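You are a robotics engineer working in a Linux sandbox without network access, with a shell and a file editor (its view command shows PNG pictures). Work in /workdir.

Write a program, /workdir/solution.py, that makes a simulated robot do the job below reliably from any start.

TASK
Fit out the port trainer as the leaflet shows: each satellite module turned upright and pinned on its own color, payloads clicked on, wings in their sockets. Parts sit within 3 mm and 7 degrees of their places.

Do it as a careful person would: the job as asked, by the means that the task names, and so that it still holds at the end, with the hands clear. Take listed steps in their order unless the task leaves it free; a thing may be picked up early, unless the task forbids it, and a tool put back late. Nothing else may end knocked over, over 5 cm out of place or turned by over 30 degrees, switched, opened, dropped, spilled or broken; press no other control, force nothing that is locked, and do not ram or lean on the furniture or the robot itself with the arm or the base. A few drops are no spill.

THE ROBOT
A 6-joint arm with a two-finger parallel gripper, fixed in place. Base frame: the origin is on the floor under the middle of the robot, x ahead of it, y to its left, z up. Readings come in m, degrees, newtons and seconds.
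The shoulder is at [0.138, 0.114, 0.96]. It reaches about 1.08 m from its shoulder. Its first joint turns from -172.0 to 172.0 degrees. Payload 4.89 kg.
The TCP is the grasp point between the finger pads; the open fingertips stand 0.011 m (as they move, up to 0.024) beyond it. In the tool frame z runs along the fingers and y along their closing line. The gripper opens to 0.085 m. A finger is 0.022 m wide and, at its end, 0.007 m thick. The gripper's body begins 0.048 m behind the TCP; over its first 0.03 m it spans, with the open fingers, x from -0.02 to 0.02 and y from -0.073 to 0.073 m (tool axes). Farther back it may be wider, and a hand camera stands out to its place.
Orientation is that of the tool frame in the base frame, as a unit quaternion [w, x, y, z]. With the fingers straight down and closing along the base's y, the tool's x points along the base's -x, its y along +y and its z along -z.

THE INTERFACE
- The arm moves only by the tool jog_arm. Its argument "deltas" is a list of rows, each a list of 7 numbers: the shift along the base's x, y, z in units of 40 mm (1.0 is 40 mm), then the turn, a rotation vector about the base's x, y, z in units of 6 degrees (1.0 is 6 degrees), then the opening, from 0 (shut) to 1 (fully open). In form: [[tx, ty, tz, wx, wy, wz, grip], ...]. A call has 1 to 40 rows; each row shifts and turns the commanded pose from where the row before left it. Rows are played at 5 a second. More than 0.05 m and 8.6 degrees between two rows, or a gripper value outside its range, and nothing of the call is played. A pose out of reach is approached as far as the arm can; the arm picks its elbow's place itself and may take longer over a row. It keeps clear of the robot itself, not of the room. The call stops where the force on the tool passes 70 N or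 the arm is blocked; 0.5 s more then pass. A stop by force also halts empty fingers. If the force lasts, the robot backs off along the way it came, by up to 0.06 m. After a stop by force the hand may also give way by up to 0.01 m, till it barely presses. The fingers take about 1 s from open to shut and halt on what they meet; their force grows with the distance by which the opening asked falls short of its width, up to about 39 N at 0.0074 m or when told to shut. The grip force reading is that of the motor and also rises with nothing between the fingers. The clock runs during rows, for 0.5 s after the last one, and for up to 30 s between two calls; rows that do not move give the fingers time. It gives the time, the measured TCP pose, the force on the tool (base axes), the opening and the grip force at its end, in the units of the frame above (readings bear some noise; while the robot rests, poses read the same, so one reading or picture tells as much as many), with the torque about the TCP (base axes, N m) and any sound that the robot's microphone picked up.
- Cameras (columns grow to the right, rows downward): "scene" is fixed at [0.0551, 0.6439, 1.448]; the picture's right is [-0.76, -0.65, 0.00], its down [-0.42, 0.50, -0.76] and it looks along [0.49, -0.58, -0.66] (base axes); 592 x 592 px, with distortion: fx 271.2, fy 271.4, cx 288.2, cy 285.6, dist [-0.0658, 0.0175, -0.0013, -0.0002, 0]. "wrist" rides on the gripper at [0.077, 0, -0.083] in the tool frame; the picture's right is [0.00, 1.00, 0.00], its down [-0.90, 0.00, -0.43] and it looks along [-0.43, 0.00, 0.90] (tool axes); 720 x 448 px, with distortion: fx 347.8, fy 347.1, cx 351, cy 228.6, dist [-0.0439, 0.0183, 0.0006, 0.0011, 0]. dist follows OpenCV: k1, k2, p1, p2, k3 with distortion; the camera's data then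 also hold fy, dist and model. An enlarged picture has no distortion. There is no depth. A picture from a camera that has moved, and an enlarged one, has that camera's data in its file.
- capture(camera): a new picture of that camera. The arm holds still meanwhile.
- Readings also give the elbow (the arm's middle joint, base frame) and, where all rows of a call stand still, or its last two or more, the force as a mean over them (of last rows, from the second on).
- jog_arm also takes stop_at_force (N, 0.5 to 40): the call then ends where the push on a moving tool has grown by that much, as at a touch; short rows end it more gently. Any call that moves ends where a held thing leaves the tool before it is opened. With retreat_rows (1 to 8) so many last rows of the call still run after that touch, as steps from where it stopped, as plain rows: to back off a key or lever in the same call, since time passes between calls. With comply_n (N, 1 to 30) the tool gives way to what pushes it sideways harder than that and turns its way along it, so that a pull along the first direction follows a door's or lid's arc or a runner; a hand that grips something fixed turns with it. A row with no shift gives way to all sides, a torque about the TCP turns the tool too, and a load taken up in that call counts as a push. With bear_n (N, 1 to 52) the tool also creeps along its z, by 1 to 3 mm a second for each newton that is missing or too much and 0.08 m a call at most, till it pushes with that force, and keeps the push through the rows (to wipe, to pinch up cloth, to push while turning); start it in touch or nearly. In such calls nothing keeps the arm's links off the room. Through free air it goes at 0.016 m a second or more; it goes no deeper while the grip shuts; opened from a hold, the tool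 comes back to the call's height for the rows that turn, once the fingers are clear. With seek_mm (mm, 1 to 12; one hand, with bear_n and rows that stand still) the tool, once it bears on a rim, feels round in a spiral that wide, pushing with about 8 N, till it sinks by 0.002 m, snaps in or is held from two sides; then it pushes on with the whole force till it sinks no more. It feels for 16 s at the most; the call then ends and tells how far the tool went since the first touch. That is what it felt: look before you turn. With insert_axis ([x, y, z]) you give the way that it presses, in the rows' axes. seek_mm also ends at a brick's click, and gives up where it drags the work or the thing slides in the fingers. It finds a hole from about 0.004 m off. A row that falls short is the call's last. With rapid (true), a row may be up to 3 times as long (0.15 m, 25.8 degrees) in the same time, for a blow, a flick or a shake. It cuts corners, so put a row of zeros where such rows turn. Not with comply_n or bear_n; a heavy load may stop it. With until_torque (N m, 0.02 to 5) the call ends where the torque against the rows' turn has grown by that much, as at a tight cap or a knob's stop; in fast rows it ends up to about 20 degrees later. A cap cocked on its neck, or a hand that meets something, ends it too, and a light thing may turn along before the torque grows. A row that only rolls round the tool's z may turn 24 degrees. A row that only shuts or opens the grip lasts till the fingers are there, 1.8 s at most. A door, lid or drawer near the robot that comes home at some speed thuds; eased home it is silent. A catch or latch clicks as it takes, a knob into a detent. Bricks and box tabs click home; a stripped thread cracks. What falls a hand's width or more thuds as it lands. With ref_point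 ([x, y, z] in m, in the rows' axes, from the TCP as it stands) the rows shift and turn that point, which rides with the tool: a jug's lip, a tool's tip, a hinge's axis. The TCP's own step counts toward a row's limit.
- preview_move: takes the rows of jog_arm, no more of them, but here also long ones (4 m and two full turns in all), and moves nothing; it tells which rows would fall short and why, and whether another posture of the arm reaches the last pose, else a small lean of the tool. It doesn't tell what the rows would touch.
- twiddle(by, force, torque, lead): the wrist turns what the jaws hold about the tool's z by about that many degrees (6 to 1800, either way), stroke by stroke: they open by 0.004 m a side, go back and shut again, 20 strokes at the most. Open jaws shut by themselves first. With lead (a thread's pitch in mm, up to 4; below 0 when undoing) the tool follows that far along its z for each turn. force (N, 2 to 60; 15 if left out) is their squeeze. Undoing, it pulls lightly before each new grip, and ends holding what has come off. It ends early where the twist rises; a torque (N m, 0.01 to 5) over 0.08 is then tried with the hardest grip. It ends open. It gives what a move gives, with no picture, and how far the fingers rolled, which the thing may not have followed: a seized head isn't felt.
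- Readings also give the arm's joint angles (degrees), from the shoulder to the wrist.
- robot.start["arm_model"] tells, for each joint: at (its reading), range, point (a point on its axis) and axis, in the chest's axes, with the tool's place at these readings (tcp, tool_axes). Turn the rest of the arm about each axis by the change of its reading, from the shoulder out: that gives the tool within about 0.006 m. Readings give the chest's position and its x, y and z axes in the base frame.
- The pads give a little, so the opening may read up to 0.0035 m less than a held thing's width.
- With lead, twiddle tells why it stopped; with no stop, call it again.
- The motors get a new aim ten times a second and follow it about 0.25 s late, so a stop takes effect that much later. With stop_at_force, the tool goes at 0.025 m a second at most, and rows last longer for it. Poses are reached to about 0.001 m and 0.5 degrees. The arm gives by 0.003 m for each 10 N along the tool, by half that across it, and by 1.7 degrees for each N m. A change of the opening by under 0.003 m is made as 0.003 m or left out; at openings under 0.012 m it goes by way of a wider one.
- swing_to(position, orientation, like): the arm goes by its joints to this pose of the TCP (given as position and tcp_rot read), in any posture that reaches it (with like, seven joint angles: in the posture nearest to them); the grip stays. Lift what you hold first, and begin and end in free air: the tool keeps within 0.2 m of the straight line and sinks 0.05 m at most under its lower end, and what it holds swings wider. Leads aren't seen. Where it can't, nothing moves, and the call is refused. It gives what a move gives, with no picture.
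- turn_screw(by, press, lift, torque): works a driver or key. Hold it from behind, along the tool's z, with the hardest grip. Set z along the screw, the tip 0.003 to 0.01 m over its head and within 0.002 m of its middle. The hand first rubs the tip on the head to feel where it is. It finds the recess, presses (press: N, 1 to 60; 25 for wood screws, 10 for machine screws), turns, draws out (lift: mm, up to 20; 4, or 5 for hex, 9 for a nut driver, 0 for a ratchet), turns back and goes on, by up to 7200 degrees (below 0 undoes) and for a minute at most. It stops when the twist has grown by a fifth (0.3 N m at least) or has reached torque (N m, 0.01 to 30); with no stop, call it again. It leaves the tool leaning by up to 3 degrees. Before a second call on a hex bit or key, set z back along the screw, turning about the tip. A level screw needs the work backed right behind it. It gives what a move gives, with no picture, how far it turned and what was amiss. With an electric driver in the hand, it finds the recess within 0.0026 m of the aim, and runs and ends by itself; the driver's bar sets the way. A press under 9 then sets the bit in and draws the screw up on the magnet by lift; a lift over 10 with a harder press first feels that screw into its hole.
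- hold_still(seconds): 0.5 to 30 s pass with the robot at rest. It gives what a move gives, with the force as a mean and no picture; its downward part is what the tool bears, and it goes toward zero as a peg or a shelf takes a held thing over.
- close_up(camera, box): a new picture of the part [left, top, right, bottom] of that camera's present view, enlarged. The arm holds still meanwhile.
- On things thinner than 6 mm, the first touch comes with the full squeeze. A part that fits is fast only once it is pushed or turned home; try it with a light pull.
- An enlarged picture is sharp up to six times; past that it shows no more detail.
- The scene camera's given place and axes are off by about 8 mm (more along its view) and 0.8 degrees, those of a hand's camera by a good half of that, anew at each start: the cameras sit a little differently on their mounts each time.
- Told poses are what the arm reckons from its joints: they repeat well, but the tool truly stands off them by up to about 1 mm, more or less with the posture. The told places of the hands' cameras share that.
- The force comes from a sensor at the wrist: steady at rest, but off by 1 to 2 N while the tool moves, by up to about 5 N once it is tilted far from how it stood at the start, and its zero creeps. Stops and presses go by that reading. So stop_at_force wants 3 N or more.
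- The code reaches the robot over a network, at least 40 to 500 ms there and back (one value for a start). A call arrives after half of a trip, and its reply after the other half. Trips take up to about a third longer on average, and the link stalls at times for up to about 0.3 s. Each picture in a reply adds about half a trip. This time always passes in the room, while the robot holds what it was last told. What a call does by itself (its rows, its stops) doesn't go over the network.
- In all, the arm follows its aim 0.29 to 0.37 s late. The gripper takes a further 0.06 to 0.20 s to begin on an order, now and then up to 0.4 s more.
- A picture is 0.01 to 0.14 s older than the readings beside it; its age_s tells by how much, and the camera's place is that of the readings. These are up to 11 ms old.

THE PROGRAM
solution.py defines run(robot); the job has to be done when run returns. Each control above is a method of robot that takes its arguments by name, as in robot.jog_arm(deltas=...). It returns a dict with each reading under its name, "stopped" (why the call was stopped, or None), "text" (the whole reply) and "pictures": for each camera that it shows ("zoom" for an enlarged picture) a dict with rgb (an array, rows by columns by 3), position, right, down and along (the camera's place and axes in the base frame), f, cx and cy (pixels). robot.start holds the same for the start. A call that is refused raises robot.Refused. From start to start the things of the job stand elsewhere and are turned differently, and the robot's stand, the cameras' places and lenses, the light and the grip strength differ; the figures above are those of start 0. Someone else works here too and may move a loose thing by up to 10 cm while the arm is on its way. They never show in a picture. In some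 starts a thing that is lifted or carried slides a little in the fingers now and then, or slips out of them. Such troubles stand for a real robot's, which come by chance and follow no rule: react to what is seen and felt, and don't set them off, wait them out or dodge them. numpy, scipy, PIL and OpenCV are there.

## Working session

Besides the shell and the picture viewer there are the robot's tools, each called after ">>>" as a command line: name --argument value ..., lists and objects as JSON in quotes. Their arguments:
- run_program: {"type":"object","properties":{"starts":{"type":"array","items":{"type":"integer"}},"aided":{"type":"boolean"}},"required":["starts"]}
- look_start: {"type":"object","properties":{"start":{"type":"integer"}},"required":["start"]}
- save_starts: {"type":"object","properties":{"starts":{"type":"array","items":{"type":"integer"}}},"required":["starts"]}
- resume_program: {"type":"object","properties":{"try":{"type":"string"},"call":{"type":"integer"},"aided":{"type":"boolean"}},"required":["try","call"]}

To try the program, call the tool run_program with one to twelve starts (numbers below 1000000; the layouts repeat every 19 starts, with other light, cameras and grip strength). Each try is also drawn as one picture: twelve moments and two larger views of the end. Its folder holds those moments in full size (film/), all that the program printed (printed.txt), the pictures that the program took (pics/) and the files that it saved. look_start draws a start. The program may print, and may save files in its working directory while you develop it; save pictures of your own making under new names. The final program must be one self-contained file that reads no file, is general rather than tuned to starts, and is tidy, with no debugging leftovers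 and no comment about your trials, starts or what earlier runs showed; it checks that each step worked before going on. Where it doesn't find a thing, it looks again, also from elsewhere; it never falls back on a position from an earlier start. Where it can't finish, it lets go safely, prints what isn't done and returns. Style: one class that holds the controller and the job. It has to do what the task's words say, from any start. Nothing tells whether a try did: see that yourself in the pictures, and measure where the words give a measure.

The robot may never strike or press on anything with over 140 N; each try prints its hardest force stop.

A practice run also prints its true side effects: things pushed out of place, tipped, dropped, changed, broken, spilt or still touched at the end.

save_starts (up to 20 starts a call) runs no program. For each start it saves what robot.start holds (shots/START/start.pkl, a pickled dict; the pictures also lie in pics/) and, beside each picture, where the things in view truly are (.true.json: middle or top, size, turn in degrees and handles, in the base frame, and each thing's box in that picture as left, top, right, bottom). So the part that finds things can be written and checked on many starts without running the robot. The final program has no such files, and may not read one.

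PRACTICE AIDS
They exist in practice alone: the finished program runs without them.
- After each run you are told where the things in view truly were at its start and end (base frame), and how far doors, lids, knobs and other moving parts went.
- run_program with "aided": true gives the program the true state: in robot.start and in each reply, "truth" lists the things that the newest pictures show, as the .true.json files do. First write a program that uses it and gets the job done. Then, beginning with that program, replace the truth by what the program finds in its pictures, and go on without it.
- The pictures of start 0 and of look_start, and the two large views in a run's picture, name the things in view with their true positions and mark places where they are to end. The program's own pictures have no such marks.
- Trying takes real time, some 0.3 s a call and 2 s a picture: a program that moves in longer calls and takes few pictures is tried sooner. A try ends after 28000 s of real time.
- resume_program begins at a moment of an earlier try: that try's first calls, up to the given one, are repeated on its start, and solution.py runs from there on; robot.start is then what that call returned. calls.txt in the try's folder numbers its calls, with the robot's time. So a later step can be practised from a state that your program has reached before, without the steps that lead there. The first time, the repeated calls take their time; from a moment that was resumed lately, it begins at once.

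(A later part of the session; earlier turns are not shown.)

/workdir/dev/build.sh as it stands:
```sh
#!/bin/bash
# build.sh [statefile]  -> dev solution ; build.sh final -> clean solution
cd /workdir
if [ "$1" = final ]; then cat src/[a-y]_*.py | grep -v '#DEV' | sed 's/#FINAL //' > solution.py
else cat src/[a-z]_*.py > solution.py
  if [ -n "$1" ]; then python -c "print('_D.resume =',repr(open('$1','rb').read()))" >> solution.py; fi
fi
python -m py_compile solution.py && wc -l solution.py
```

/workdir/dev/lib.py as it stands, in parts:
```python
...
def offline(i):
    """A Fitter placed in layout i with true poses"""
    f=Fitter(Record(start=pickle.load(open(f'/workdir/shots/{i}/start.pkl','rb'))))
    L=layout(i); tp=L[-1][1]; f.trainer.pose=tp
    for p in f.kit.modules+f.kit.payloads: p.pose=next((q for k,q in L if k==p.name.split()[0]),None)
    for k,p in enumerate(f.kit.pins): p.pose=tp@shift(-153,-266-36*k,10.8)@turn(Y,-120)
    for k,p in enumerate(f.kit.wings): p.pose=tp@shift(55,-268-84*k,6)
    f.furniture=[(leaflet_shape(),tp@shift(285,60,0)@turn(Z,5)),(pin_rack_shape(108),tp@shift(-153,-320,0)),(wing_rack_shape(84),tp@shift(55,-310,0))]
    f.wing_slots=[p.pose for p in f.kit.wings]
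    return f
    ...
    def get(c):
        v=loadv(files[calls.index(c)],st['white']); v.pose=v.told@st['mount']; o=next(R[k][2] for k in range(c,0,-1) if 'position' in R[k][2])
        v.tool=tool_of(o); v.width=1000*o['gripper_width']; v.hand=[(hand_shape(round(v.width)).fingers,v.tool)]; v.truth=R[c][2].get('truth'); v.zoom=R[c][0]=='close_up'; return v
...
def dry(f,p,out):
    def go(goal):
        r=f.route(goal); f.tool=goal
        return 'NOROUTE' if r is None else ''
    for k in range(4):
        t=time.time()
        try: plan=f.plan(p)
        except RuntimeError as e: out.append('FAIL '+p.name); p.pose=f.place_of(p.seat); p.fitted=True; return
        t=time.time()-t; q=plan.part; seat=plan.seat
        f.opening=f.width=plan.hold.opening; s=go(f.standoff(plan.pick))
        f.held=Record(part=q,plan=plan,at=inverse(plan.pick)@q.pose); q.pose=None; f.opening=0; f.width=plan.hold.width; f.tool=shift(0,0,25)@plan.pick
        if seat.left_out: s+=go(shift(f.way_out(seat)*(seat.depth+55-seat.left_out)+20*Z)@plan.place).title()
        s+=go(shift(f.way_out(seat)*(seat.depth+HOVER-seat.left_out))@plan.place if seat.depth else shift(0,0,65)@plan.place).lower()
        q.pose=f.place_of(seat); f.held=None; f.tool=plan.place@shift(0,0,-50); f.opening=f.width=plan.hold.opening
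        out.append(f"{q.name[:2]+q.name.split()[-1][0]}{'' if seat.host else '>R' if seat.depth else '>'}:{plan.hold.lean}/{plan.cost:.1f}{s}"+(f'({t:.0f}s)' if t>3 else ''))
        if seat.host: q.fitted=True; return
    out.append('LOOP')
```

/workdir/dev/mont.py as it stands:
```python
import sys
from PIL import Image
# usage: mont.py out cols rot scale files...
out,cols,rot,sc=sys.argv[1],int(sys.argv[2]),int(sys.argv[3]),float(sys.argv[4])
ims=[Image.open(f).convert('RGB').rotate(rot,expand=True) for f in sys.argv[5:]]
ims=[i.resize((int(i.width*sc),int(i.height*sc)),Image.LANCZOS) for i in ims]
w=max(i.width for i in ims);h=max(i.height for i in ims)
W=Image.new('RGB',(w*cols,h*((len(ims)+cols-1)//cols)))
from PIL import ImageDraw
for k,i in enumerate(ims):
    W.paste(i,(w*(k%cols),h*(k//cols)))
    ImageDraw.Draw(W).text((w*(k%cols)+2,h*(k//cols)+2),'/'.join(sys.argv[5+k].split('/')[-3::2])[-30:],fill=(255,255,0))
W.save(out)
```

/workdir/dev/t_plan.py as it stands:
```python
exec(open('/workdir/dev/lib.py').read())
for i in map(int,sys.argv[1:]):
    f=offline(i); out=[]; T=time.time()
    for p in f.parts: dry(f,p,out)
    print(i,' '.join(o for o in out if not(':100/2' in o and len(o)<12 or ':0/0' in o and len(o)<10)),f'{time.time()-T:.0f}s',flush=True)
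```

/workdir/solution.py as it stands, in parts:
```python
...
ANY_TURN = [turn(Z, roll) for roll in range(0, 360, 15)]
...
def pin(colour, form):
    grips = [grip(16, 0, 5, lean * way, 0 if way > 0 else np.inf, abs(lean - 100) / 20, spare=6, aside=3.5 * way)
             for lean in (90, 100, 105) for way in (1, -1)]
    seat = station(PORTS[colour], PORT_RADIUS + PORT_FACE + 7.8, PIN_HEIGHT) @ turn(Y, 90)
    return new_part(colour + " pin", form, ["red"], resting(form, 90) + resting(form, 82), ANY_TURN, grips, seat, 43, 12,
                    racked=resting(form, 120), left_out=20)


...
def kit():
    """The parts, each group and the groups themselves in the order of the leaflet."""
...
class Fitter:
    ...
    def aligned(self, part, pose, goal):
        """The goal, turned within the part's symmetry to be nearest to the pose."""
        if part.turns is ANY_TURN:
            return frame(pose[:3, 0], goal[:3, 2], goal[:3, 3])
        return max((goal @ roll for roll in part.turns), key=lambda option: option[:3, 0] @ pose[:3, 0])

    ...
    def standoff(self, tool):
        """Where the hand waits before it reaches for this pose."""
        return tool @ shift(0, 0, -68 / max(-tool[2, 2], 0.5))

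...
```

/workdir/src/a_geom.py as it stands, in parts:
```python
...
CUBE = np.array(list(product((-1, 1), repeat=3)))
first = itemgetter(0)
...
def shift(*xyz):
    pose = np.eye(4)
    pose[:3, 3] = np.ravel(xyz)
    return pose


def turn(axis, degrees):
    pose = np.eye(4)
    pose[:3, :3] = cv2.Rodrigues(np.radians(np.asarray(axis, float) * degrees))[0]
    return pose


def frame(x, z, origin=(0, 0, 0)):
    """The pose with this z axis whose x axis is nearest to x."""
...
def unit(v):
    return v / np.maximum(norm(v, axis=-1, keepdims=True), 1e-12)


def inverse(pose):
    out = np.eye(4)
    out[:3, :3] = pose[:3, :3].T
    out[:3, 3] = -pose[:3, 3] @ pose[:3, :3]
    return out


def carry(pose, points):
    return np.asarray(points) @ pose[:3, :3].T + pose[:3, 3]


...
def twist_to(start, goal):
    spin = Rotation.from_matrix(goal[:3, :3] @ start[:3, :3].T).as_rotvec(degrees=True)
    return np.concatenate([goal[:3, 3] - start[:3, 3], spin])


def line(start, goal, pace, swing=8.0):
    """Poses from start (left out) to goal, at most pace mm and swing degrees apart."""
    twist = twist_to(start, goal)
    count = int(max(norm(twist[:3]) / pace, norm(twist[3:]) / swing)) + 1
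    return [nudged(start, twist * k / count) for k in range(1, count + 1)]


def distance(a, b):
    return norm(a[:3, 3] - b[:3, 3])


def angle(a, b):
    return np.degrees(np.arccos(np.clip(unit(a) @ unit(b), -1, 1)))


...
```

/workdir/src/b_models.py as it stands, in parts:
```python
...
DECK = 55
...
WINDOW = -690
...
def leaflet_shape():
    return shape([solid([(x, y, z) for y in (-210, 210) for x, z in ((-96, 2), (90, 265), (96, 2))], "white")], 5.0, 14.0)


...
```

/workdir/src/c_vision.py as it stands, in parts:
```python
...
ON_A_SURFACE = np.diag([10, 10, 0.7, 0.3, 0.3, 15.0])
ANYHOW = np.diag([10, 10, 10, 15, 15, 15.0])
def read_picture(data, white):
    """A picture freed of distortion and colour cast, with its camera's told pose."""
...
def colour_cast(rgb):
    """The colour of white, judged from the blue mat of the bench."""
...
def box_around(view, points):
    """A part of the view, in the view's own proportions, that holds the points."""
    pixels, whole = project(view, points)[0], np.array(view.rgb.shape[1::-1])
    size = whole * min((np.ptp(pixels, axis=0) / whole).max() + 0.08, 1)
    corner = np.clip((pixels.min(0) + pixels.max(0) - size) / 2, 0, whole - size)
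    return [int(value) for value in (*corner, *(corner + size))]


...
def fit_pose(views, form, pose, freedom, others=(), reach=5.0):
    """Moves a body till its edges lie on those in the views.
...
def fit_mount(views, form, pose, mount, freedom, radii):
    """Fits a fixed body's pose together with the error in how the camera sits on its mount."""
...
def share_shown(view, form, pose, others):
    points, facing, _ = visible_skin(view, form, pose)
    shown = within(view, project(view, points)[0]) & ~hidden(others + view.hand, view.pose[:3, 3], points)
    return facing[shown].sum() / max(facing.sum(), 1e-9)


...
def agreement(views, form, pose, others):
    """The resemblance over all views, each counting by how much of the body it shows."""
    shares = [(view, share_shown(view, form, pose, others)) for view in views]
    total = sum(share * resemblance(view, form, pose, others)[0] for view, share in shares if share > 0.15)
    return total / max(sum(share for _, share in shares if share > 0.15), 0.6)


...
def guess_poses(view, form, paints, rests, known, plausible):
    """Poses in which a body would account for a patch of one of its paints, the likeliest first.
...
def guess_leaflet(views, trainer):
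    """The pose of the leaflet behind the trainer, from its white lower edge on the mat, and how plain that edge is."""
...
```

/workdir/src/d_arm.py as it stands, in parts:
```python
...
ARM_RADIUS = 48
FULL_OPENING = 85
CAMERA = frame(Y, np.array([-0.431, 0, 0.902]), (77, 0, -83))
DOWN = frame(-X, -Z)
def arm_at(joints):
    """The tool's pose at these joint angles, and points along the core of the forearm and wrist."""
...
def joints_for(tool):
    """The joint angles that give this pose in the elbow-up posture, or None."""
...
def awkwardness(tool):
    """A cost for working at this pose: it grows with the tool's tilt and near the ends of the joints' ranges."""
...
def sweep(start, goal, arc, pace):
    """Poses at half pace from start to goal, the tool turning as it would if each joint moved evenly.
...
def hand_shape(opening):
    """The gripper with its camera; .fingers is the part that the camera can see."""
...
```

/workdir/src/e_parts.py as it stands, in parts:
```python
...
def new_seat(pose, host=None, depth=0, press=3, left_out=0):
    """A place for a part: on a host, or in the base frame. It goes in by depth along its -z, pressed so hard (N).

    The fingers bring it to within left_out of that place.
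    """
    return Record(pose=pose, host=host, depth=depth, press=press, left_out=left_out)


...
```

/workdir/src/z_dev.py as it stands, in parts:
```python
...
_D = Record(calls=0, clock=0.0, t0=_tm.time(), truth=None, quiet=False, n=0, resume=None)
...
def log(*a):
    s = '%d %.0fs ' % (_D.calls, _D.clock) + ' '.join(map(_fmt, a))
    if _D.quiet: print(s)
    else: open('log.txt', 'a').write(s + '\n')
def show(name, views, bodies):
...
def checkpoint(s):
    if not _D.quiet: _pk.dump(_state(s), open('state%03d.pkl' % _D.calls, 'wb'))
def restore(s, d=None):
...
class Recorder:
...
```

View /workdir/start0/pics/000_scene.png

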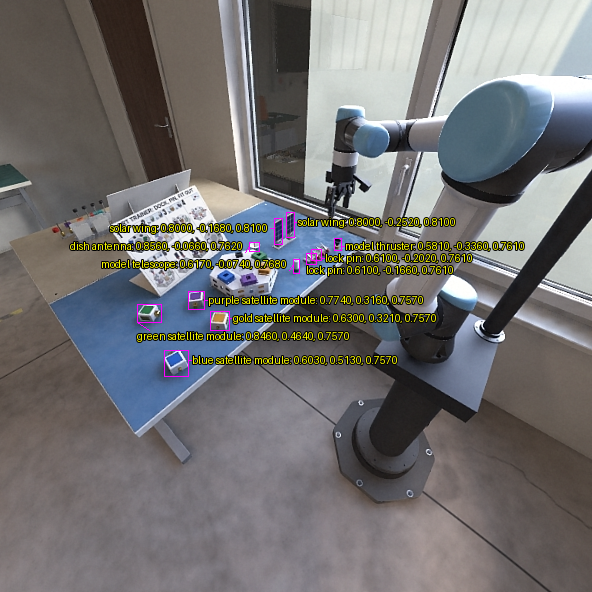

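View /workdir/runs/007_start0/film.png

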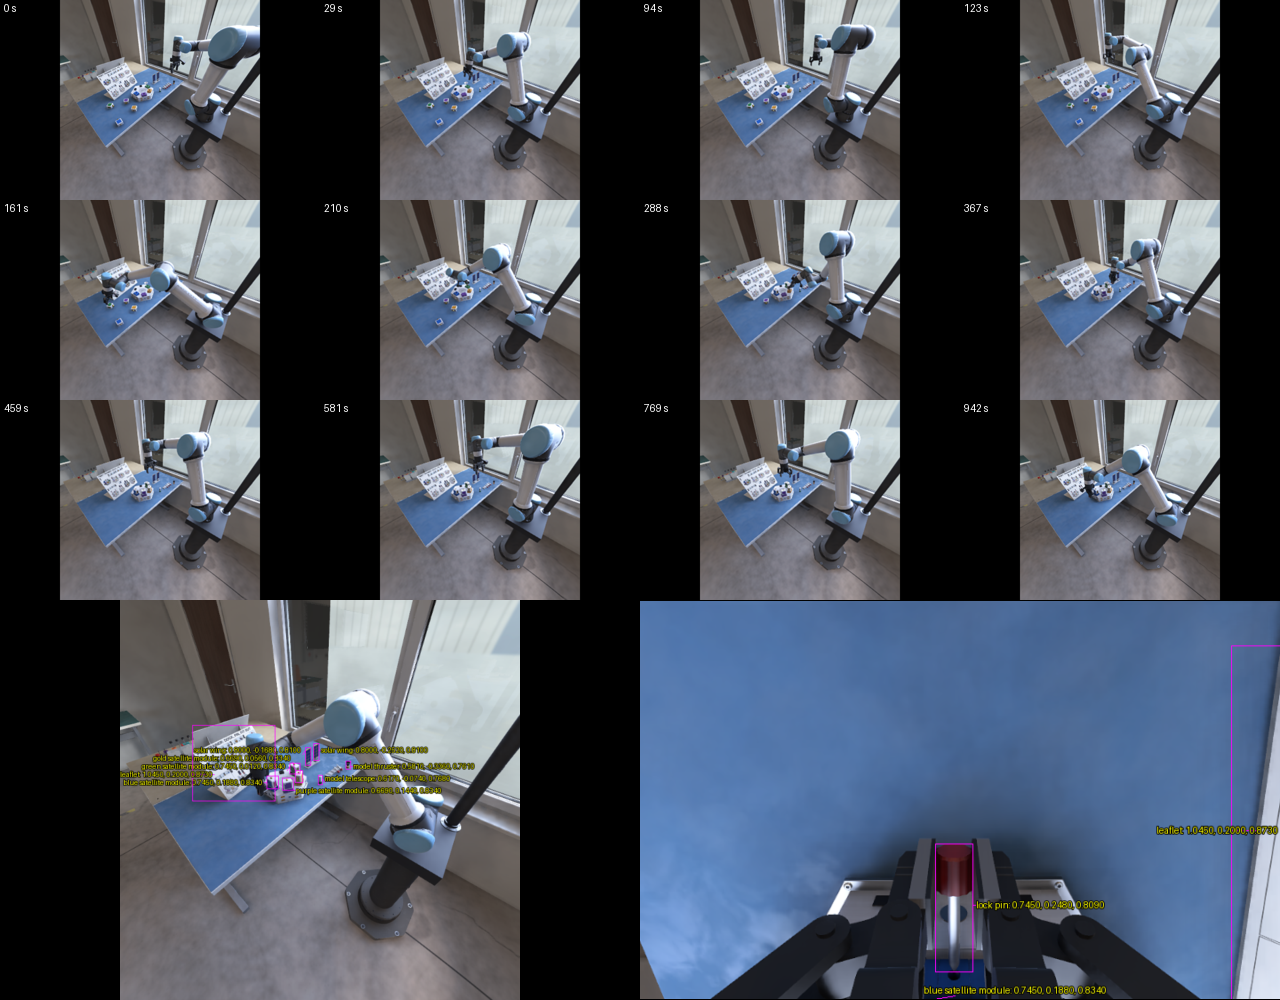

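```bash
cd /workdir; sed -n 1,110p runs/007_start0/log.txt | cut -c1-190; ls runs/008_start0 runs/008_start0/pics
```

```text
3 9s trainer 0.83 [742.9 101.1 740.0]
11 30s cal [745.6 100.8 740.2] [-1.1 1.4 0.2 -0.0 0.0 -0.1] leaflet [301.9 106.3 -0.6 -0.5 -0.3 10.4]
19 48s spot green module 0.84 <[849.2 466.9 757.8] z(90,34) x-48>
19 48s spot blue module 0.91 <[599.0 514.3 757.5] z(90,170) x-131>
19 48s spot gold module 0.84 <[627.7 324.6 757.0] z(90,126) x-113>
19 48s spot purple module 0.80 <[777.1 314.0 757.4] z(90,-39) x-117>
19 48s spot left wing 0.49 <[801.2 -166.9 746.4] z(0,-87) x1>
19 48s spot right wing 0.49 <[801.2 -166.9 746.4] z(0,-87) x1>
19 48s spot green pin 0.69 <[593.4 -273.8 750.9] z(120,172) x-8>
19 48s spot blue pin 0.69 <[593.1 -165.6 750.9] z(120,-179) x1>
19 48s spot gold pin 0.68 <[593.2 -201.6 750.7] z(120,-179) x0>
19 48s spot purple pin 0.67 <[593.3 -237.6 750.5] z(120,-180) x0>
19 48s spot dish 0.84 <[856.8 -64.5 741.1] z(0,-128) x3>
19 48s spot thruster 0.60 <[582.7 -335.3 740.0] z(0,-149) x2>
19 48s spot telescope 0.64 <[617.2 -73.5 740.0] z(0,85) x1>
21 82s spot left wing 0.00 None
21 82s spot right wing 0.00 None
23 88s spot left wing 0.00 <[649.6 257.8 748.4] z(93,6) x-174>
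23 88s spot right wing 0.00 <[649.6 257.8 748.4] z(93,6) x-174>
25 94s spot left wing 0.37 <[801.0 -167.0 746.8] z(0,168) x-0>
25 94s spot right wing 0.37 <[801.0 -167.0 746.8] z(0,168) x-0>
27 101s spot left wing 0.37 <[800.9 -167.0 746.8] z(0,-173) x-0>
27 101s spot right wing 0.37 <[800.9 -167.0 746.8] z(0,-173) x-0>
29 108s spot left wing 0.00 None
29 108s spot right wing 0.00 None
31 112s spot left wing 0.00 None
31 112s spot right wing 0.00 None
33 116s spot left wing 0.00 None
33 116s spot right wing 0.00 None
35 123s spot left wing 0.00 None
35 123s spot right wing 0.00 None
37 128s spot left wing 0.00 <[650.5 257.1 748.6] z(93,5) x-175>
37 128s spot right wing 0.00 <[650.5 257.1 748.6] z(93,5) x-175>
39 134s spot left wing 0.31 <[801.1 -167.1 746.5] z(0,166) x-0>
39 134s spot right wing 0.31 <[801.1 -167.1 746.5] z(0,166) x-0>
41 141s spot left wing 0.28 <[801.1 -167.0 746.5] z(0,-176) x-1>
41 141s spot right wing 0.28 <[801.1 -167.0 746.5] z(0,-176) x-1>
43 148s spot left wing 0.00 None
43 148s spot right wing 0.00 None
45 152s spot left wing 0.00 None
45 152s spot right wing 0.00 None
47 156s spot left wing 0.00 None
47 156s spot right wing 0.00 None
47 156s plan green module 7.51 lean -105 50.50 False [21.3 65.3 48.8 128.8 86.9 -12.3] [31.3 73.4 28.1 101.1 105.0 91.4]
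50 163s pick green module 0.97 [0.7 -0.4 -0.6 0.0 -0.0 0.5] <[849.9 466.5 757.2] z(90,34) x-37>
50 163s spot left wing 0.00 None
50 163s spot right wing 0.00 None
52 168s reached [-0.4 0.1 0.1 0.0 0.1 0.1]
53 170s width 49.90
56 177s load green module 0.56 [1.7 0.6 -0.7 -0.3 -0.3 -0.3] 49.90
56 177s load again 0.56 [1.7 0.6 -0.7 -0.3 -0.3 -0.3]
58 185s    reply stopped in row 8: the force on the tool changed by as much as was asked; the commanded pose now lies on the row's line, as far along as the tool got [] [0.8 0.9 0.6]
60 188s plan green module 2.93 lean -45 50.50 True [15.5 74.3 32.5 93.1 46.8 70.2] [4.8 43.4 84.9 123.6 134.8 96.7]
62 193s pick green module 0.96 [0.3 -0.5 -0.7 -0.1 -0.0 -0.2] <[784.9 520.2 756.6] z(90,-60) x-37>
62 193s spot left wing 0.00 None
62 193s spot right wing 0.00 None
64 199s reached [-0.1 0.1 -0.1 0.3 0.0 -0.2]
65 201s width 49.90
68 210s load green module 0.65 [0.9 -0.1 -1.7 0.0 -0.1 0.3] 49.90
68 210s host 0.68 [-0.5 0.4 -0.1 0.0 0.0 0.1]
70 213s before [0.4 -0.5 -0.1 -0.3 0.2 0.3]
71 215s entered 4.69 [-0.6 0.6 0.0 0.0 -0.2 -0.2]
72 219s    reply stopped in row 17: the force on the tool changed by as much as was asked; the commanded pose now lies on the row's line, as far along as the tool got [] [0.4 1.0 2.5]
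72 219s pressed [0.1 0.7 0.5 -0.1 -0.2 -0.2]
75 223s check green module 0.73
75 223s seated? green module [0.3 -0.7 0.0 0.5 -0.1 -0.1]
75 223s plan blue module 2.87 lean -30 50.50 True [47.7 61.1 91.5 195.2 137.1 -141.6] [-6.1 37.6 88.7 122.7 60.2 -97.2]
78 234s pick blue module 0.93 [-0.2 0.9 -0.4 -0.0 0.0 0.2] <[598.8 515.2 757.1] z(90,170) x-138>
78 234s spot left wing 0.03 <[663.2 260.9 746.3] z(0,-13) x45>
78 234s spot right wing 0.03 <[663.2 260.9 746.3] z(0,-13) x45>
80 242s reached [-0.2 0.0 -0.5 0.1 0.1 0.2]
81 244s width 49.90
84 252s load blue module 0.82 [-0.6 -1.1 0.8 0.4 0.2 -0.3] 49.90
84 252s host 0.98 [0.4 -0.1 -0.2 -0.0 0.0 -0.0]
86 255s before [0.4 0.6 -0.1 0.2 0.2 -0.3]
87 258s entered 4.52 [0.2 -0.3 0.0 -0.3 -0.2 0.3]
88 262s    reply stopped in row 18: the force on the tool changed by as much as was asked; the commanded pose now lies on the row's line, as far along as the tool got [] [0.3 -1.0 0.1]
88 262s pressed [0.4 -0.5 0.5 -0.0 0.0 0.2]
91 265s check blue module 0.92
91 265s seated? blue module [-0.3 0.4 0.0 -0.0 -0.0 -0.2]
91 265s plan gold module 2.93 lean -45 50.50 True [33.8 47.4 96.3 145.9 135.0 -93.5] [-21.3 29.4 129.4 190.7 56.4 -41.6]
93 271s pick gold module 0.92 [0.1 0.6 -0.0 -0.0 0.2 -0.1] <[627.8 325.3 757.0] z(90,126) x-146>
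93 271s spot left wing 0.00 None
93 271s spot right wing 0.00 None
95 277s reached [0.9 -0.0 0.7 0.2 0.4 0.2]
96 279s width 49.90
99 288s load gold module 0.70 [0.4 -0.5 0.9 0.5 -0.1 -0.0] 49.90
99 288s host 0.95 [-0.4 -0.4 0.0 -0.1 0.0 0.1]
101 291s before [-0.3 0.3 0.2 -0.1 -0.0 0.1]
102 293s entered 4.83 [-0.1 -0.0 0.0 -0.0 0.1 0.2]
103 298s    reply stopped in row 18: the force on the tool changed by as much as was asked; the commanded pose now lies on the row's line, as far along as the tool got [] [0.2 0.4 -1.4]
103 298s pressed [0.2 -0.5 -0.3 0.0 -0.1 0.1]
106 301s check gold module 0.70
106 301s seated? gold module [-0.2 0.5 0.1 0.2 0.2 0.4]
106 301s plan purple module 3.18 lean -60 50.50 True [6.9 62.9 47.9 89.0 68.9 42.2] [15.4 44.3 119.3 214.3 128.0 26.8]
108 308s pick purple module 0.96 [0.3 -0.6 -0.4 -0.1 0.0 0.1] <[777.4 313.4 757.0] z(90,-39) x-107>
108 308s spot left wing 0.00 None
108 308s spot right wing 0.00 None
110 314s reached [0.2 0.3 0.3 -0.1 0.2 -0.2]
111 316s width 49.90
114 324s load purple module 0.61 [-2.7 0.9 5.1 0.2 1.7 0.2] 49.90
114 324s load again 0.61 [-2.7 0.9 5.1 0.2 1.6 0.2]
114 324s host 0.88 [-0.5 0.1 0.1 -0.0 0.0 0.0]
116 330s before [0.0 0.1 0.3 0.1 -0.1 0.0]
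117 332s entered 5.08 [0.1 0.1 0.0 -0.2 0.3 0.1]
118 337s    reply stopped in row 18: the force on the tool changed by as much as was asked; the commanded pose now lies on the row's line, as far along as the tool got [] [0.0 2.6 -1.1]
118 337s pressed [0.2 -0.2 0.1 -0.1 -0.2 -0.1]
121 340s check purple module 0.69
121 340s seated? purple module [0.7 -0.3 0.2 0.3 0.2 1.3]
121 340s plan green pin 2.80 lean 100 16 True [-37.4 29.2 128.8 174.1 77.6 -36.5] [-10.9 37.7 89.4 129.0 99.8 -101.1]
runs/008_start0:
L.pkl
calls.txt
film
film.png
log.txt
o003_pick.png
pics
printed.txt
replies.pkl
solution.py

runs/008_start0/pics:
150_wrist.json
150_wrist.png
154_wrist.json
154_wrist.png
160_zoom.json
160_zoom.png
161_zoom.json
161_zoom.png
162_zoom.json
162_zoom.png
165_zoom.json
165_zoom.png
166_zoom.json
166_zoom.png
167_zoom.json
167_zoom.png
169_zoom.json
169_zoom.png
170_zoom.json
170_zoom.png
171_zoom.json
171_zoom.png
174_wrist.json
174_wrist.png
```

```bash
cd /workdir; python dev/mont.py pics/m1.png 3 0 0.6 runs/008_start0/pics/16[0-9]_zoom.png runs/008_start0/pics/17[01]_zoom.png; cat runs/008_start0/calls.txt | tail -32 | cut -c1-150; tail -40 runs/008_start0/solution.py | cut -c1-200 | head -40
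```

```text
112 317.2 s jog_arm
113 324.4 s jog_arm
114 324.6 s close_up
115 328.7 s jog_arm
116 329.9 s jog_arm
117 332.4 s jog_arm
118 336.6 s jog_arm
119 338.3 s jog_arm
120 340.1 s jog_arm
121 340.2 s capture
122 346.0 s jog_arm
123 347.9 s jog_arm
124 348.1 s capture
125 353.0 s jog_arm
126 354.5 s jog_arm
127 356.3 s jog_arm
128 357.8 s jog_arm
129 363.3 s jog_arm
130 363.4 s close_up
131 363.7 s close_up
132 364.0 s close_up
133 366.6 s jog_arm
134 366.7 s close_up
135 367.0 s close_up
136 367.3 s close_up
137 369.6 s jog_arm
138 369.8 s close_up
139 370.1 s close_up
140 370.3 s close_up
141 377.6 s jog_arm
142 380.4 s jog_arm
143 380.5 s capture
def _state(s):
    return dict(trainer=s.trainer.pose, furniture=[(f.corners, p) for f, p in s.furniture], bench=s.bench, mount=s.mount, white=s.white, opening=s.opening, tool=s.tool, width=s.width,
                parts=[{k: getattr(p, k) for k in ('pose', 'last_seen', 'fitted', 'given_up')} for p in s.parts])
def checkpoint(s):
    if not _D.quiet: _pk.dump(_state(s), open('state%03d.pkl' % _D.calls, 'wb'))
def restore(s, d=None):
    d = d or (_D.resume and _pk.loads(_D.resume))
    if not d: return False
    s.trainer.pose = d['trainer']
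    for k in ('bench', 'mount', 'white', 'opening'): setattr(s, k, d[k])
    s.furniture = []
    for c, p in d['furniture']:
        h, l = c[:, 2].max(), np.ptp(c[:, 1])
        s.furniture.append((leaflet_shape() if h > 100 else wing_rack_shape(l - 54) if h > 17 else pin_rack_shape(l - 46), p))
    for p, q in zip(s.parts, d['parts']): vars(p).update(q)
    return True
class Recorder:
    def __init__(self, robot): self.r = robot; self.start = robot.start; self.Refused = robot.Refused
    def __getattr__(self, name):
        def call(**k):
            out = getattr(self.r, name)(**k); _D.calls += 1; _D.clock = out.get('clock', _D.clock)
            _pk.dump((_D.calls, name, k, {a: b for a, b in out.items() if a != 'pictures'}), open('replies.pkl', 'ab'))
            extra = [l for l in out['text'].split('\n') if 'sound' in l or 'heard' in l]
            if out['stopped'] or extra: log('   reply', out['stopped'], extra, out.get('contact_force'))
            return out
        return call
_D.resume = b'\x80\x04\x95\xcf\r\x00\x00\x00\x00\x00\x00}\x94(\x8c\x07trainer\x94\x8c\x16numpy._core.multiarray\x94\x8c\x0c_reconstruct\x94\x93\x94\x8c\x05numpy\x94\x8c\x07ndarray\x94\x93\x94K\x00\x85
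def run(robot):
    f=Fitter(Recorder(robot)); restore(f); p=f.kit.pins[0]
    plan=f.plan(p); f.pick(plan); out=f.place_of(p)[:3,2]; L=[]
    for gap in (80,12,4):
        f.travel(shift(out*(p.depth+gap-p.left_out))@plan.place)
        pose=f.tool@f.held.at
        for pts in (carry(pose,p.form.corners),carry(pose,CUBE*8),carry(pose,CUBE*6+[0,0,-49])):
            v=f.capture(pts); L.append((v.rgb.astype(np.uint8),v.lens,v.pose,f.tool,pose))
    _pk.dump(L,open('L.pkl','wb'))
    cam=1000*np.array([0.0551,0.6439,1.448])
    f.travel(shift(550,350,1100)@turn(Z,120)@DOWN)
    f.glide(shift(500,420,1150)@turn(Z,130)@turn(Y,-75)@DOWN,30)
    v=f.capture(); print(project(v,cam))
```

View /workdir/pics/m1.png

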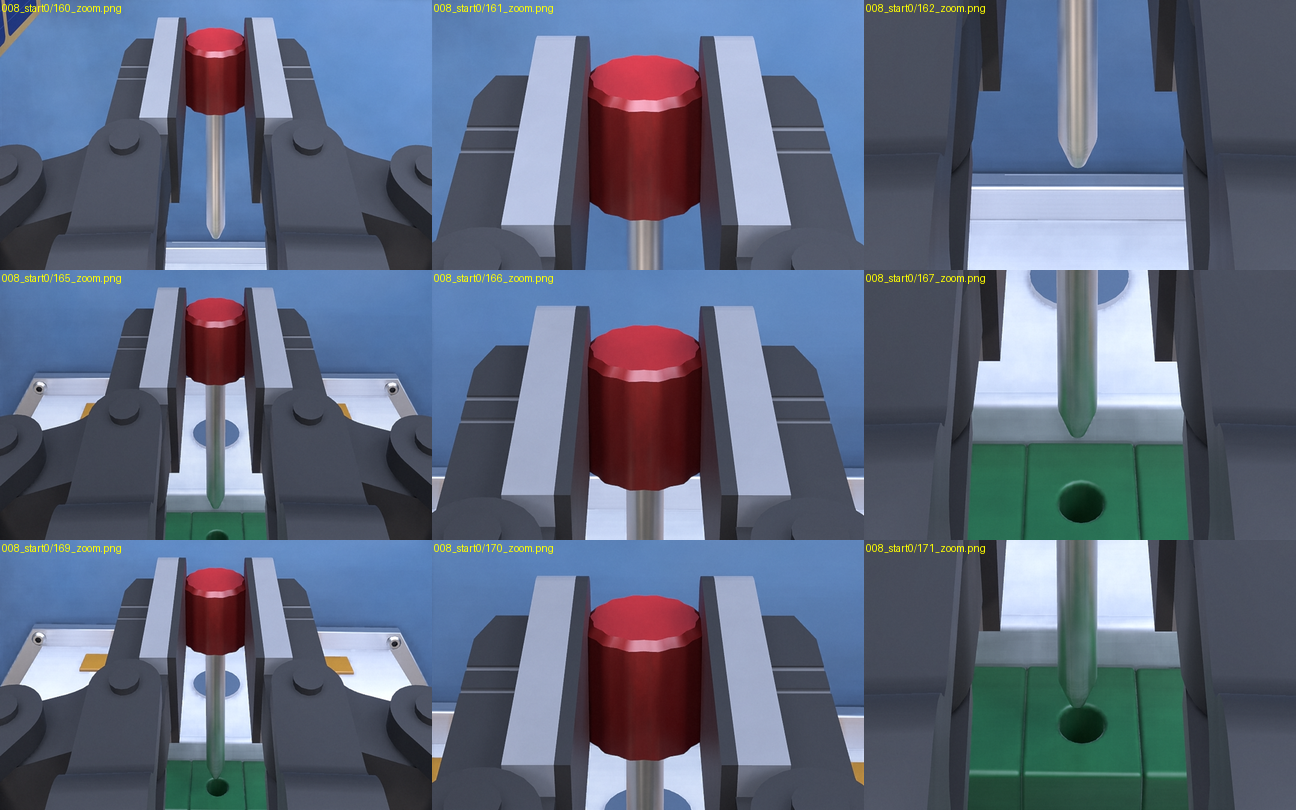

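```bash
cd /workdir; mkdir -p bak; cp -r src bak/src_$(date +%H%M)
cat > dev/ed.py <<'EOF'
import re
class Ed:
    def __init__(s,name):
        import glob; s.p=glob.glob(f'/workdir/src/{name}*.py')[0]; s.t=open(s.p).read()
    def save(s): open(s.p,'w').write(s.t); return s
    def rep(s,a,b,n=1):
        assert s.t.count(a)==n or (n==0 and a in s.t),(s.p,s.t.count(a),a)
        s.t=s.t.replace(a,b); return s.save()
    def fn(s,name,new):
        m=re.search(r'^( *)def '+name+r'\(',s.t,re.M); assert m,name
        ind=len(m.group(1)); L=s.t[m.start():].split('\n'); k=1
        while k<len(L) and (not L[k].strip() or len(L[k])-len(L[k].lstrip())>ind): k+=1
        while not L[k-1].strip(): k-=1
        new=new.strip('\n')
        s.t=s.t[:m.start()]+(new+'\n'+'\n'.join(L[k:]) if new else '\n'.join(L[k:]).lstrip('\n')); return s.save()
EOF
cat > /tmp/e1.py <<'EOF'
import sys; sys.path.insert(0,'/workdir/dev')
from ed import Ed
e=Ed('a_')
e.rep("from operator import itemgetter","from operator import attrgetter, itemgetter")
e.rep("from scipy.spatial import ConvexHull\n","from scipy.spatial import ConvexHull\nfrom scipy.spatial.distance import cdist\n")
e.rep("first = itemgetter(0)\n","NOTHING = np.empty((0, 3))\nfirst, cost_of = itemgetter(0), attrgetter(\"cost\")\n")
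e.rep("""                  middle=middle, radius=norm(corners - middle, axis=1).max())


def gap_to""","""                  probes=np.vstack([corners, at, spots]), middle=middle, extent=np.ptp(corners, axis=0),
                  radius=norm(corners - middle, axis=1).max())


def gap_to""")
e.fn('gap_within','''
def gap_within(form, pose, points, margins, limit):
    """The least gap between a body and balls about the points, as far as it is under the limit."""
    offsets = points - carry(pose, form.middle)
    near = np.einsum("nd,nd->n", offsets, offsets) < (form.radius + margins + max(limit, 0)) ** 2
    if not near.any():
        return limit
    points, margins = carry(inverse(pose), points[near]), margins[near]
    near = (abs(points - form.middle) - form.extent / 2).max(1) - margins < limit
    points, margins = points[near], margins[near]
    gaps = gap_to(form.bulk, points)
    large = (margins > 10) & (gaps > 0) & (gaps - margins < limit)
    if large.any():
        gaps[large] = cdist(points[large], form.probes).min(1)
    return (gaps - margins).min(initial=limit)
''')
e=Ed('b_')
e.fn('resting','''
def resting(form, tilt, roll=0, height=0.0, round_part=True):
    """Poses all round with the z axis tilted by so much from the vertical and the lowest point at this height."""
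    attitude = turn(Y, tilt) @ turn(Z, roll)
    lowered = shift(0, 0, height - carry(attitude, form.corners)[:, 2].min()) @ attitude
    return [turn(Z, yaw) @ lowered for yaw in range(0, 1 if round_part and tilt % 180 == 0 else 360, 15)]
''')
e=Ed('c_')
e.rep("if (s.paint == paint or len(form.solids) == 1) and depth.min() > 10:","if paint in s.paint and depth.min() > 10:")
e.fn('best_fit','''
def best_fit(views, form, starts, freedom, others, keep=3, reach=5.0, doubt=lambda pose: 0):
    """Fits a body from the most promising starting poses; returns the best score, less any doubt, and its pose."""
    if len(starts) > keep:
        starts = sorted(starts, key=lambda pose: doubt(pose) - agreement(views, form, pose, others))[:keep]
    fits = [fit_pose(views, form, pose, freedom, others, reach) for pose in starts]
    scored = [(agreement(views, form, pose, others) * np.sqrt(matched) - doubt(pose), pose) for pose, matched in fits]
    return max(scored, key=first, default=(0.0, None))


def in_axes_of(pose, freedom):
    """Twists given in the axes of a pose, in those of the base."""
    return np.asarray(freedom) @ np.kron(np.eye(2), pose[:3, :3].T)
''')
e=Ed('d_')
e.rep("[14, 160]","[7, 162]").rep("ARM_RADIUS = 48","ARM_RADIUS = 46")
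e.rep("    form.probes = np.vstack([form.skin.at, form.edges.at] + [s.corners for s in form.solids])\n","")
e=Ed('z_')
e.rep("width=s.width,\n","width=s.width, wing_slots=s.wing_slots,\n")
e.rep("    s.furniture = []\n","    s.furniture = []; s.wing_slots = d.get('wing_slots', [])\n")
EOF
python /tmp/e1.py
cat > src/f_job.py <<'EOF'


# ---------------------------------------------------------------- the job

BENCH_HEIGHT = 740
TALLEST_LOOSE_PART = 56
HOVER = 14
SURE, LIKELY = 0.5, 0.3
SLIGHTLY = np.diag([1, 1, 1, 0.05, 0.05, 0.1])
IN_A_SEAT = np.diag([0.5, 0.5, 2, 1, 1, 2])
SEARCH_STOPS = [(150, 330, 50, 0), (-100, 400, 20, -10), (-130, 80, 0, -10), (120, 0, 0, -20),
                (150, -330, -40, 0), (-100, -400, 0, -10), (170, 250, -40, 0), (0, -250, 70, 0)]


class Fitter:
    """Fits out the port trainer. A step that does not work raises RuntimeError and is tried afresh."""

    def __init__(self, robot):
        self.robot = robot
        self.troubles = (RuntimeError, robot.Refused)
        self.kit = kit()
        self.trainer = self.kit.trainer
        self.parts = self.kit.modules + self.kit.pins + self.kit.payloads + self.kit.wings
        self.furniture = []
        self.wing_slots = []
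        self.bench = BENCH_HEIGHT
        self.mount = np.eye(4)
        self.white = None
        self.held = None
        self.opening = FULL_OPENING
        self.note(robot.start)

    # ------------------------------------------------------------ moving

    def note(self, reply):
        w, x, y, z = reply["tcp_rot"]
        self.tool = shift(1000 * np.array(reply["position"]))
        self.tool[:3, :3] = Rotation.from_quat([x, y, z, w]).as_matrix()
        self.width = 1000 * reply["gripper_width"]

    def play(self, poses, **options):
        """Goes through the poses, starting from the measured one; tells whether the last was reached."""
        steps = [twist_to(a, b) / [40, 40, 40, 6, 6, 6] for a, b in zip([self.tool] + poses, poses)]
        rows = [[*step.tolist(), self.opening / FULL_OPENING] for step in steps]
        for start in range(0, len(rows), 40):
            reply = self.robot.jog_arm(deltas=rows[start:start + 40], **options)
            self.note(reply)
            if self.held and (self.width < 1 or "left the tool" in (reply["stopped"] or "")):
                part, self.held = self.held.part, None
                self.lose(part, self.tool)
                raise RuntimeError(f"the {part.name} slipped out of the fingers")
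            if reply["stopped"]:
                return False
        return True

    def glide(self, goal, pace=20):
        if not self.play(line(self.tool, goal, pace)):
            raise RuntimeError("the arm was stopped")

    def feel(self, goal, force, pace=1.0):
        """Goes slowly towards the goal; tells whether it got there without meeting this force."""
        return self.play(line(self.tool, goal, pace), stop_at_force=force)

    def set_fingers(self, opening):
        if opening != self.opening:
            self.opening = opening
            self.play([self.tool] * 3)

    def travel(self, goal):
        poses = self.route(goal)
        if poses is None or not self.play(poses):
            raise RuntimeError("the way is not clear")

    def rise(self):
        """Draws the hand up, or else back along its fingers, till it is clear of what is on the bench."""
        for way in (Z, unit(Z - self.tool[:3, 2]), -self.tool[:3, 2]):
            least, goal = min(self.room(self.tool), 2) - 0.5, self.tool
            for _ in range(25):
                if self.room(goal, TALLEST_LOOSE_PART) > 12:
                    return self.play(line(self.tool, goal, 12))
                goal = shift(8 * way) @ goal
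                if self.room(goal) < least:
                    break
        return self.feel(shift(40 * Z) @ self.tool, 15, 4)

    # ------------------------------------------------------------ keeping clear

    def bodies(self, *but):
        things = [thing for thing in [self.trainer] + self.parts if thing not in but]
        return self.furniture + [(thing.form, thing.pose) for thing in things if thing.pose is not None]

    def clearance(self, tool, opening, bodies, load=NOTHING, floor=0.0):
        """The least gap from the arm and its load (points in the tool frame) to the bodies, the bench and the window."""
        joints = joints_for(tool)
        if joints is None:
            return -np.inf
        hand, core = hand_shape(opening), arm_at(joints)[1]
        points = np.vstack([carry(tool, hand.probes), core, carry(tool, load)])
        margins = np.concatenate([hand.allowance, np.full(len(core), ARM_RADIUS), np.zeros(len(load))])
        gap = (points[:, 2] - margins).min() - self.bench - floor + 1
        if self.trainer.pose is not None:
            gap = min(gap, (carry(inverse(self.trainer.pose), points)[:, 1] - margins).min() - WINDOW)
        for form, pose in bodies:
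            gap = min(gap, gap_within(form, pose, points, margins, min(gap, 30)))
        return gap

    def room(self, tool, floor=0.0):
        """The clearance at this pose for the hand as it is now."""
        load = carry(self.held.at, self.held.part.form.probes[::5]) if self.held else NOTHING
        return self.clearance(tool, round(max(self.opening, self.width)), self.bodies(), load, floor)

    def route(self, goal):
        """Poses that lead to the goal in a low arch, well clear of everything on the way; None if there are none."""
        start, pace = self.tool, 30 if self.held else 42
        lifts = []
        for end in (start, goal):
            least, height = min(self.room(end), 1.5) - 1, 0
            while height < 320 and self.room(shift(0, 0, height + 10) @ end) > least:
                height += 10
            lifts.append([h for h in (0, 20, 40, 70, 110, 160, 230, 320) if h <= height])
        for margin, (up, down), arc in product((20, 9, 3), sorted(product(*lifts), key=sum), (0, 1)):
            a, b = shift(0, 0, up) @ start, shift(0, 0, down) @ goal

            def clear(pose):
                return self.room(pose, TALLEST_LOOSE_PART) > min(margin, 2 + 0.2 * min(distance(pose, start), distance(pose, goal)))

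            arch = sweep(a, b, arc, pace) if clear(a) and clear(b) else []
            if arch and all(map(clear, arch)):
                return line(start, a, 25) + [a] + arch[1::2] + [b] + line(b, goal, 20)
        return None

    # ------------------------------------------------------------ looking

    def capture(self, around=None):
        """A picture from the hand's camera, enlarged around these points if any are given."""
        if around is None:
            data = self.robot.capture(camera="wrist")["pictures"]["wrist"]
        else:
            whole = read_picture(self.robot.start["pictures"]["wrist"], self.white)
            whole.pose = self.tool @ CAMERA @ self.mount
            data = self.robot.close_up(camera="wrist", box=box_around(whole, around))["pictures"]["zoom"]
        view = read_picture(data, colour_cast(data["rgb"]) if self.white is None else self.white)
        view.pose = view.told @ self.mount
        view.hand = [(hand_shape(round(self.width)).fingers, self.tool)]
        return view

    def look(self, target, reach, yaw=0, tilt=0):
        """A picture of a point from about this far, with the tool turned and tilted about so."""
        changes = product((0, -20, 20, -45, 45, -90, 90), (0, 10, -10, 20, -20, 32, 45), (0, 60, -60))
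        for turned, tilted, nearer in sorted(changes, key=lambda change: abs(np.array(change)) @ [0.5, 1, 0.3]):
            attitude = turn(Z, yaw + turned) @ turn(Y, -tilt - tilted) @ DOWN
            tool = shift(target - carry(attitude @ CAMERA, (reach - nearer) * Z)) @ attitude
            poses = self.clearance(tool, FULL_OPENING, self.bodies(), floor=TALLEST_LOOSE_PART) > 25 and self.route(tool)
            if poses:
                self.play(poses)
                self.set_fingers(FULL_OPENING)
                return self.capture()
        raise RuntimeError("there is no place to look from")

    def find_trainer(self):
        form = self.trainer.form
        rests = resting(form, 0, height=self.bench, round_part=False)

        def guess(view):
            found = guess_poses(view, form, ("purple", "green", "gold"), rests, [], lambda pose: 300 < pose[0, 3] < 1100)
            return max(((agreement([view], form, pose, []), pose) for _, pose in found[:5]), key=first, default=(0, None))

        start = [read_picture(data, colour_cast(data["rgb"])) for data in self.robot.start["pictures"].values()]
        places = [pose[:3, 3] for score, pose in sorted(map(guess, start), key=first, reverse=True) if score > 0.4]
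        self.glide(shift(0, 0, max(self.bench + 330 - self.tool[2, 3], 0)) @ self.tool)
        for place in places + [np.array([700, y, self.bench]) for y in (0, 300, -300)]:
            view = self.look(place + DECK * Z, 400)
            score, pose = guess(view)
            log('trainer', score, pose is not None and pose[:3, 3])  #DEV
            if score > SURE:
                pose = fit_pose([view], form, pose, ANYHOW, reach=12)[0]
                self.trainer.pose, self.white = frame(pose[:3, 0], Z, pose[:3, 3]), view.white
                return view
        raise RuntimeError("the port trainer is not in sight")

    def calibrate(self, views):
        """Fixes the places of the trainer, of the leaflet behind it and of the camera on the hand."""
        deck, leaflet = carry(self.trainer.pose, DECK * Z), leaflet_shape()
        views = views + [self.look(deck, 260, 0, 25)]
        self.furniture = [(leaflet, guess_leaflet(views, self.trainer.pose)[1])]
        views += [self.look(deck, 270, yaw, tilt) for yaw, tilt in ((-80, 15), (0, -15), (80, 15))]
        self.trainer.pose, self.mount = fit_mount(views, self.trainer.form, self.trainer.pose, self.mount,
                                                  ANYHOW[[0, 1, 2, 5]], (10, 7, 5, 3, 1.8, 1, 0.7, 0.7))
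        self.bench = self.trainer.pose[2, 3]
        pose = guess_leaflet(views, self.trainer.pose)[1]
        self.furniture = [(leaflet, fit_pose(views, leaflet, pose, ON_A_SURFACE, self.bodies()[1:], 8)[0])]
        log('cal', self.trainer.pose[:3, 3], twist_to(np.eye(4), self.mount), 'leaflet', twist_to(self.trainer.pose, self.furniture[0][1]))  #DEV

    def survey(self):
        """Finds the trainer, the leaflet, the parts and their racks."""
        views = [self.find_trainer()]
        self.calibrate(views)
        views += [self.look(carry(self.trainer.pose, (30, y, 0)), 430) for y in (450, 250, -230, -400)]
        for part in self.kit.modules + self.kit.wings + self.kit.pins + self.kit.payloads[::-1]:
            score, pose = self.spot(part, views)
            log('spot', part.name, score, pose)  #DEV
            part.pose, part.clues = (pose, []) if score > SURE else (None, views)
        for part in self.missing()[::-1]:
            self.search(part)
        self.add_rack(self.kit.pins, pin_rack_shape)
        self.wing_slots = self.add_rack(self.kit.wings, wing_rack_shape)
        show('survey', views[1:], self.bodies())  #DEV

    def add_rack(self, group, rack_shape):
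        """Places a rack under the like parts that lie in one, sorts these from left to right and returns their poses."""
        racked = [part for part in group if part.pose is not None and abs(part.pose[2, 2] - part.racked[0][2, 2]) < 0.1]
        poses = sorted((part.pose for part in racked), key=lambda pose: -pose[1, 3])
        for part, pose in zip(racked, poses):
            part.pose = pose
        if poses:
            middle = (*(poses[0] + poses[-1])[:2, 3] / 2, self.bench)
            self.furniture.append((rack_shape(distance(poses[0], poses[-1])), frame(self.trainer.pose[:3, 0], Z, middle)))
        return poses

    # ------------------------------------------------------------ keeping track of the parts

    def lose(self, part, pose):
        part.pose, part.last_seen, part.clues, part.fitted = None, pose[:3, 3], [], False

    def missing(self):
        return [part for part in self.parts if part.pose is None and not part.given_up and not (self.held and self.held.part is part)]

    def loose(self):
        return [part for part in self.parts if part.pose is not None and not part.fitted]

    def over_deck(self, place):
        return norm((place - self.trainer.pose[:3, 3])[:2]) < 125

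    def on_bench(self, place):
        x, y, _ = carry(inverse(self.trainer.pose), place)
        return -260 < x < 420 and abs(y) < 660

    def spot(self, part, views, askew=False):
        """The likeliest pose of a missing part in these views, and its score: at rest on the level, or else askew."""
        form, others = part.form, self.bodies(part)
        rests, rises = part.rests + part.racked, [0]
        if askew:
            rolls = (0,) if part.turns is ANY_TURN else (0, 45, 90, 135)
            rests = [pose for tilt, roll in product(range(15, 180, 25), rolls) for pose in resting(form, tilt, roll)]
            rises = range(-55, 80, 7)
        rests = [shift(0, 0, self.bench + level) @ rest for level in (0, DECK) for rest in rests]

        def lowest(pose):
            return carry(pose, form.corners)[:, 2].min() - self.bench

        starts = []
        for view in views:
            def plausible(pose):
                middle = carry(pose, form.middle)
                return (self.on_bench(middle) and self.over_deck(middle) == (lowest(pose) > DECK / 2)
                        and not hidden(self.furniture[:1], view.pose[:3, 3], middle[None])[0])

            for score, pose in guess_poses(view, form, part.paints, rests, others, plausible)[:8]:
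                sight = view.pose[:3, 3] - carry(pose, form.middle)
                starts += [shift(sight * rise / sight[2]) @ pose for rise in rises if score > 0.25]
        starts = [pose for pose in starts if lowest(pose) > -8 and apart(form, shift(0, 0, 3 + 4 * askew) @ pose, others)]
        return best_fit(views, form, starts, ANYHOW if askew else ON_A_SURFACE, others, 8 if askew else 3, 8 if askew else 5)

    def study(self, part, place):
        """Looks closely for a missing part at a place, from three sides."""
        place = np.array([*place[:2], self.bench + 15 + DECK * self.over_deck(place)])
        views = [self.review(self.look(place, 320, yaw, tilt)) for yaw, tilt in ((-55, 5), (0, -20), (55, 5))]
        others = self.bodies(part)
        fits = [self.spot(part, views)]
        if part.seat.host.pose is not None:
            seat = self.place_of(part.seat)
            starts = [seat @ shift(0, 0, proud) for proud in range(0, part.seat.depth, 5)]
            fits.append(best_fit(views, part.form, starts, in_axes_of(seat, IN_A_SEAT), others, 2, 3))
        score, pose = max(fits, key=first)
        tilted = [best_fit(views, part.form, [] if pose is None else [pose], ANYHOW, others)]
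        if max(score, tilted[0][0]) < 0.65:
            tilted.append(self.spot(part, views, askew=True))
        log('study', part.name, fits, tilted)  #DEV
        score, pose = max(fits + [(score - 0.05, pose) for score, pose in tilted], key=first)
        show('study', views, [(part.form, pose)] * (pose is not None) + others)  #DEV
        if score > 0.42:
            part.pose, part.clues = pose, []

    def review(self, view):
        """Forgets the poses of loose parts that a new view contradicts, and keeps it as a clue to the missing ones."""
        for part in self.loose():
            others = self.bodies(part)
            if (distance(view.pose, part.pose) < 480 and share_shown(view, part.form, part.pose, others) > 0.7
                    and agreement([view], part.form, part.pose, others) < SURE):
                score, pose = best_fit([view], part.form, [part.pose], ON_A_SURFACE, others)
                log('review', part.name, score, distance(pose, part.pose))  #DEV
                if score < LIKELY or distance(pose, part.pose) > 5:
                    self.lose(part, part.pose)
        for part in self.missing():
            part.clues = part.clues[-5:] + [view]
        return view

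    def search(self, part):
        """Looks for a missing part: where pictures hint at it, where it was last, and then all over the bench."""
        stops = [(carry(self.trainer.pose, (x, y, 0)), 420, yaw, tilt) for x, y, yaw, tilt in SEARCH_STOPS]
        places, studied = [], []
        if part.last_seen is not None:
            stops.sort(key=lambda stop: norm(stop[0] - part.last_seen))
            places.append(part.last_seen)
        while part.pose is None and not part.given_up:
            hints = sorted((self.spot(part, [view]) for view in part.clues), key=first, reverse=True)
            places = [carry(pose, part.form.middle) for score, pose in hints if score > LIKELY] + places
            places, part.clues = [place for place in places if all(norm((place - old)[:2]) > 50 for old in studied)], []
            if places and len(studied) < 8:
                studied.append(places[0])
                self.study(part, places[0])
            elif stops:
                self.review(self.look(*stops.pop(0)))
            else:
                part.given_up = True

    def place_of(self, seat):
        return seat.host.pose @ seat.pose if seat.host else seat.pose

    def way_out(self, seat):
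        return self.place_of(seat)[:3, 2] if seat.depth else Z

    def misfit(self, part):
        """How far a part is from its seat: across its way in, along it, and in degrees."""
        seat = aligned(part, part.pose, self.place_of(part.seat))
        miss = twist_to(np.eye(4), inverse(seat) @ part.pose)
        return norm(miss[:2]), miss[2], norm(miss[3:])

    def seated(self, part):
        across, proud, turned = self.misfit(part)
        return np.hypot(across, proud) < 2.2 and turned < 5

    # ------------------------------------------------------------ planning

    def stance(self, part, seat, hold, bodies):
        """The cost and the tool pose of the best way to have the part in this seat by this hold."""
        out = self.way_out(seat)
        pose = shift(out * seat.left_out) @ self.place_of(seat)
        load, shut = carry(inverse(hold.tool), part.form.probes[::5]), round(hold.width)
        options = [(awkwardness(tool), tool) for tool in (pose @ roll @ hold.tool for roll in part.turns)]
        best = (np.inf, None)
        for cost, tool in sorted(options, key=first):
            if cost + 0.4 >= best[0]:
                break
            checks = [(tool, shut, NOTHING)] + [(step, hold.opening, NOTHING) for step in [tool] + line(tool, standoff(tool), 18)]
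            checks += [(shift(out * far) @ tool, shut, load) for far in (28, 50, 72)]
            gap = np.inf
            for step, opening, points in checks:
                gap = min(gap, self.clearance(step, opening, bodies, points))
                if gap < 1.5:
                    break
            else:
                best = min(best, (cost + 5 / (gap + 1), tool), key=first)
        return best

    def carry_plan(self, part, source, target, bodies, memo):
        """The cheapest single hold that takes the part from one seat to another."""
        def stance(seat, hold):
            key = (seat.pose.tobytes(), id(hold))
            if key not in memo:
                memo[key] = self.stance(part, seat, hold, bodies)
            return memo[key]

        best = Record(cost=np.inf)
        for cost, hold in sorted(((hold.risk + (hold.fitting if target.depth else 0), hold) for hold in part.holds), key=first):
            if cost >= best.cost:
                break
            pick_cost, pick = stance(source, hold)
            if cost + pick_cost < best.cost:
                place_cost, place = stance(target, hold)
                if cost + pick_cost + place_cost < best.cost:
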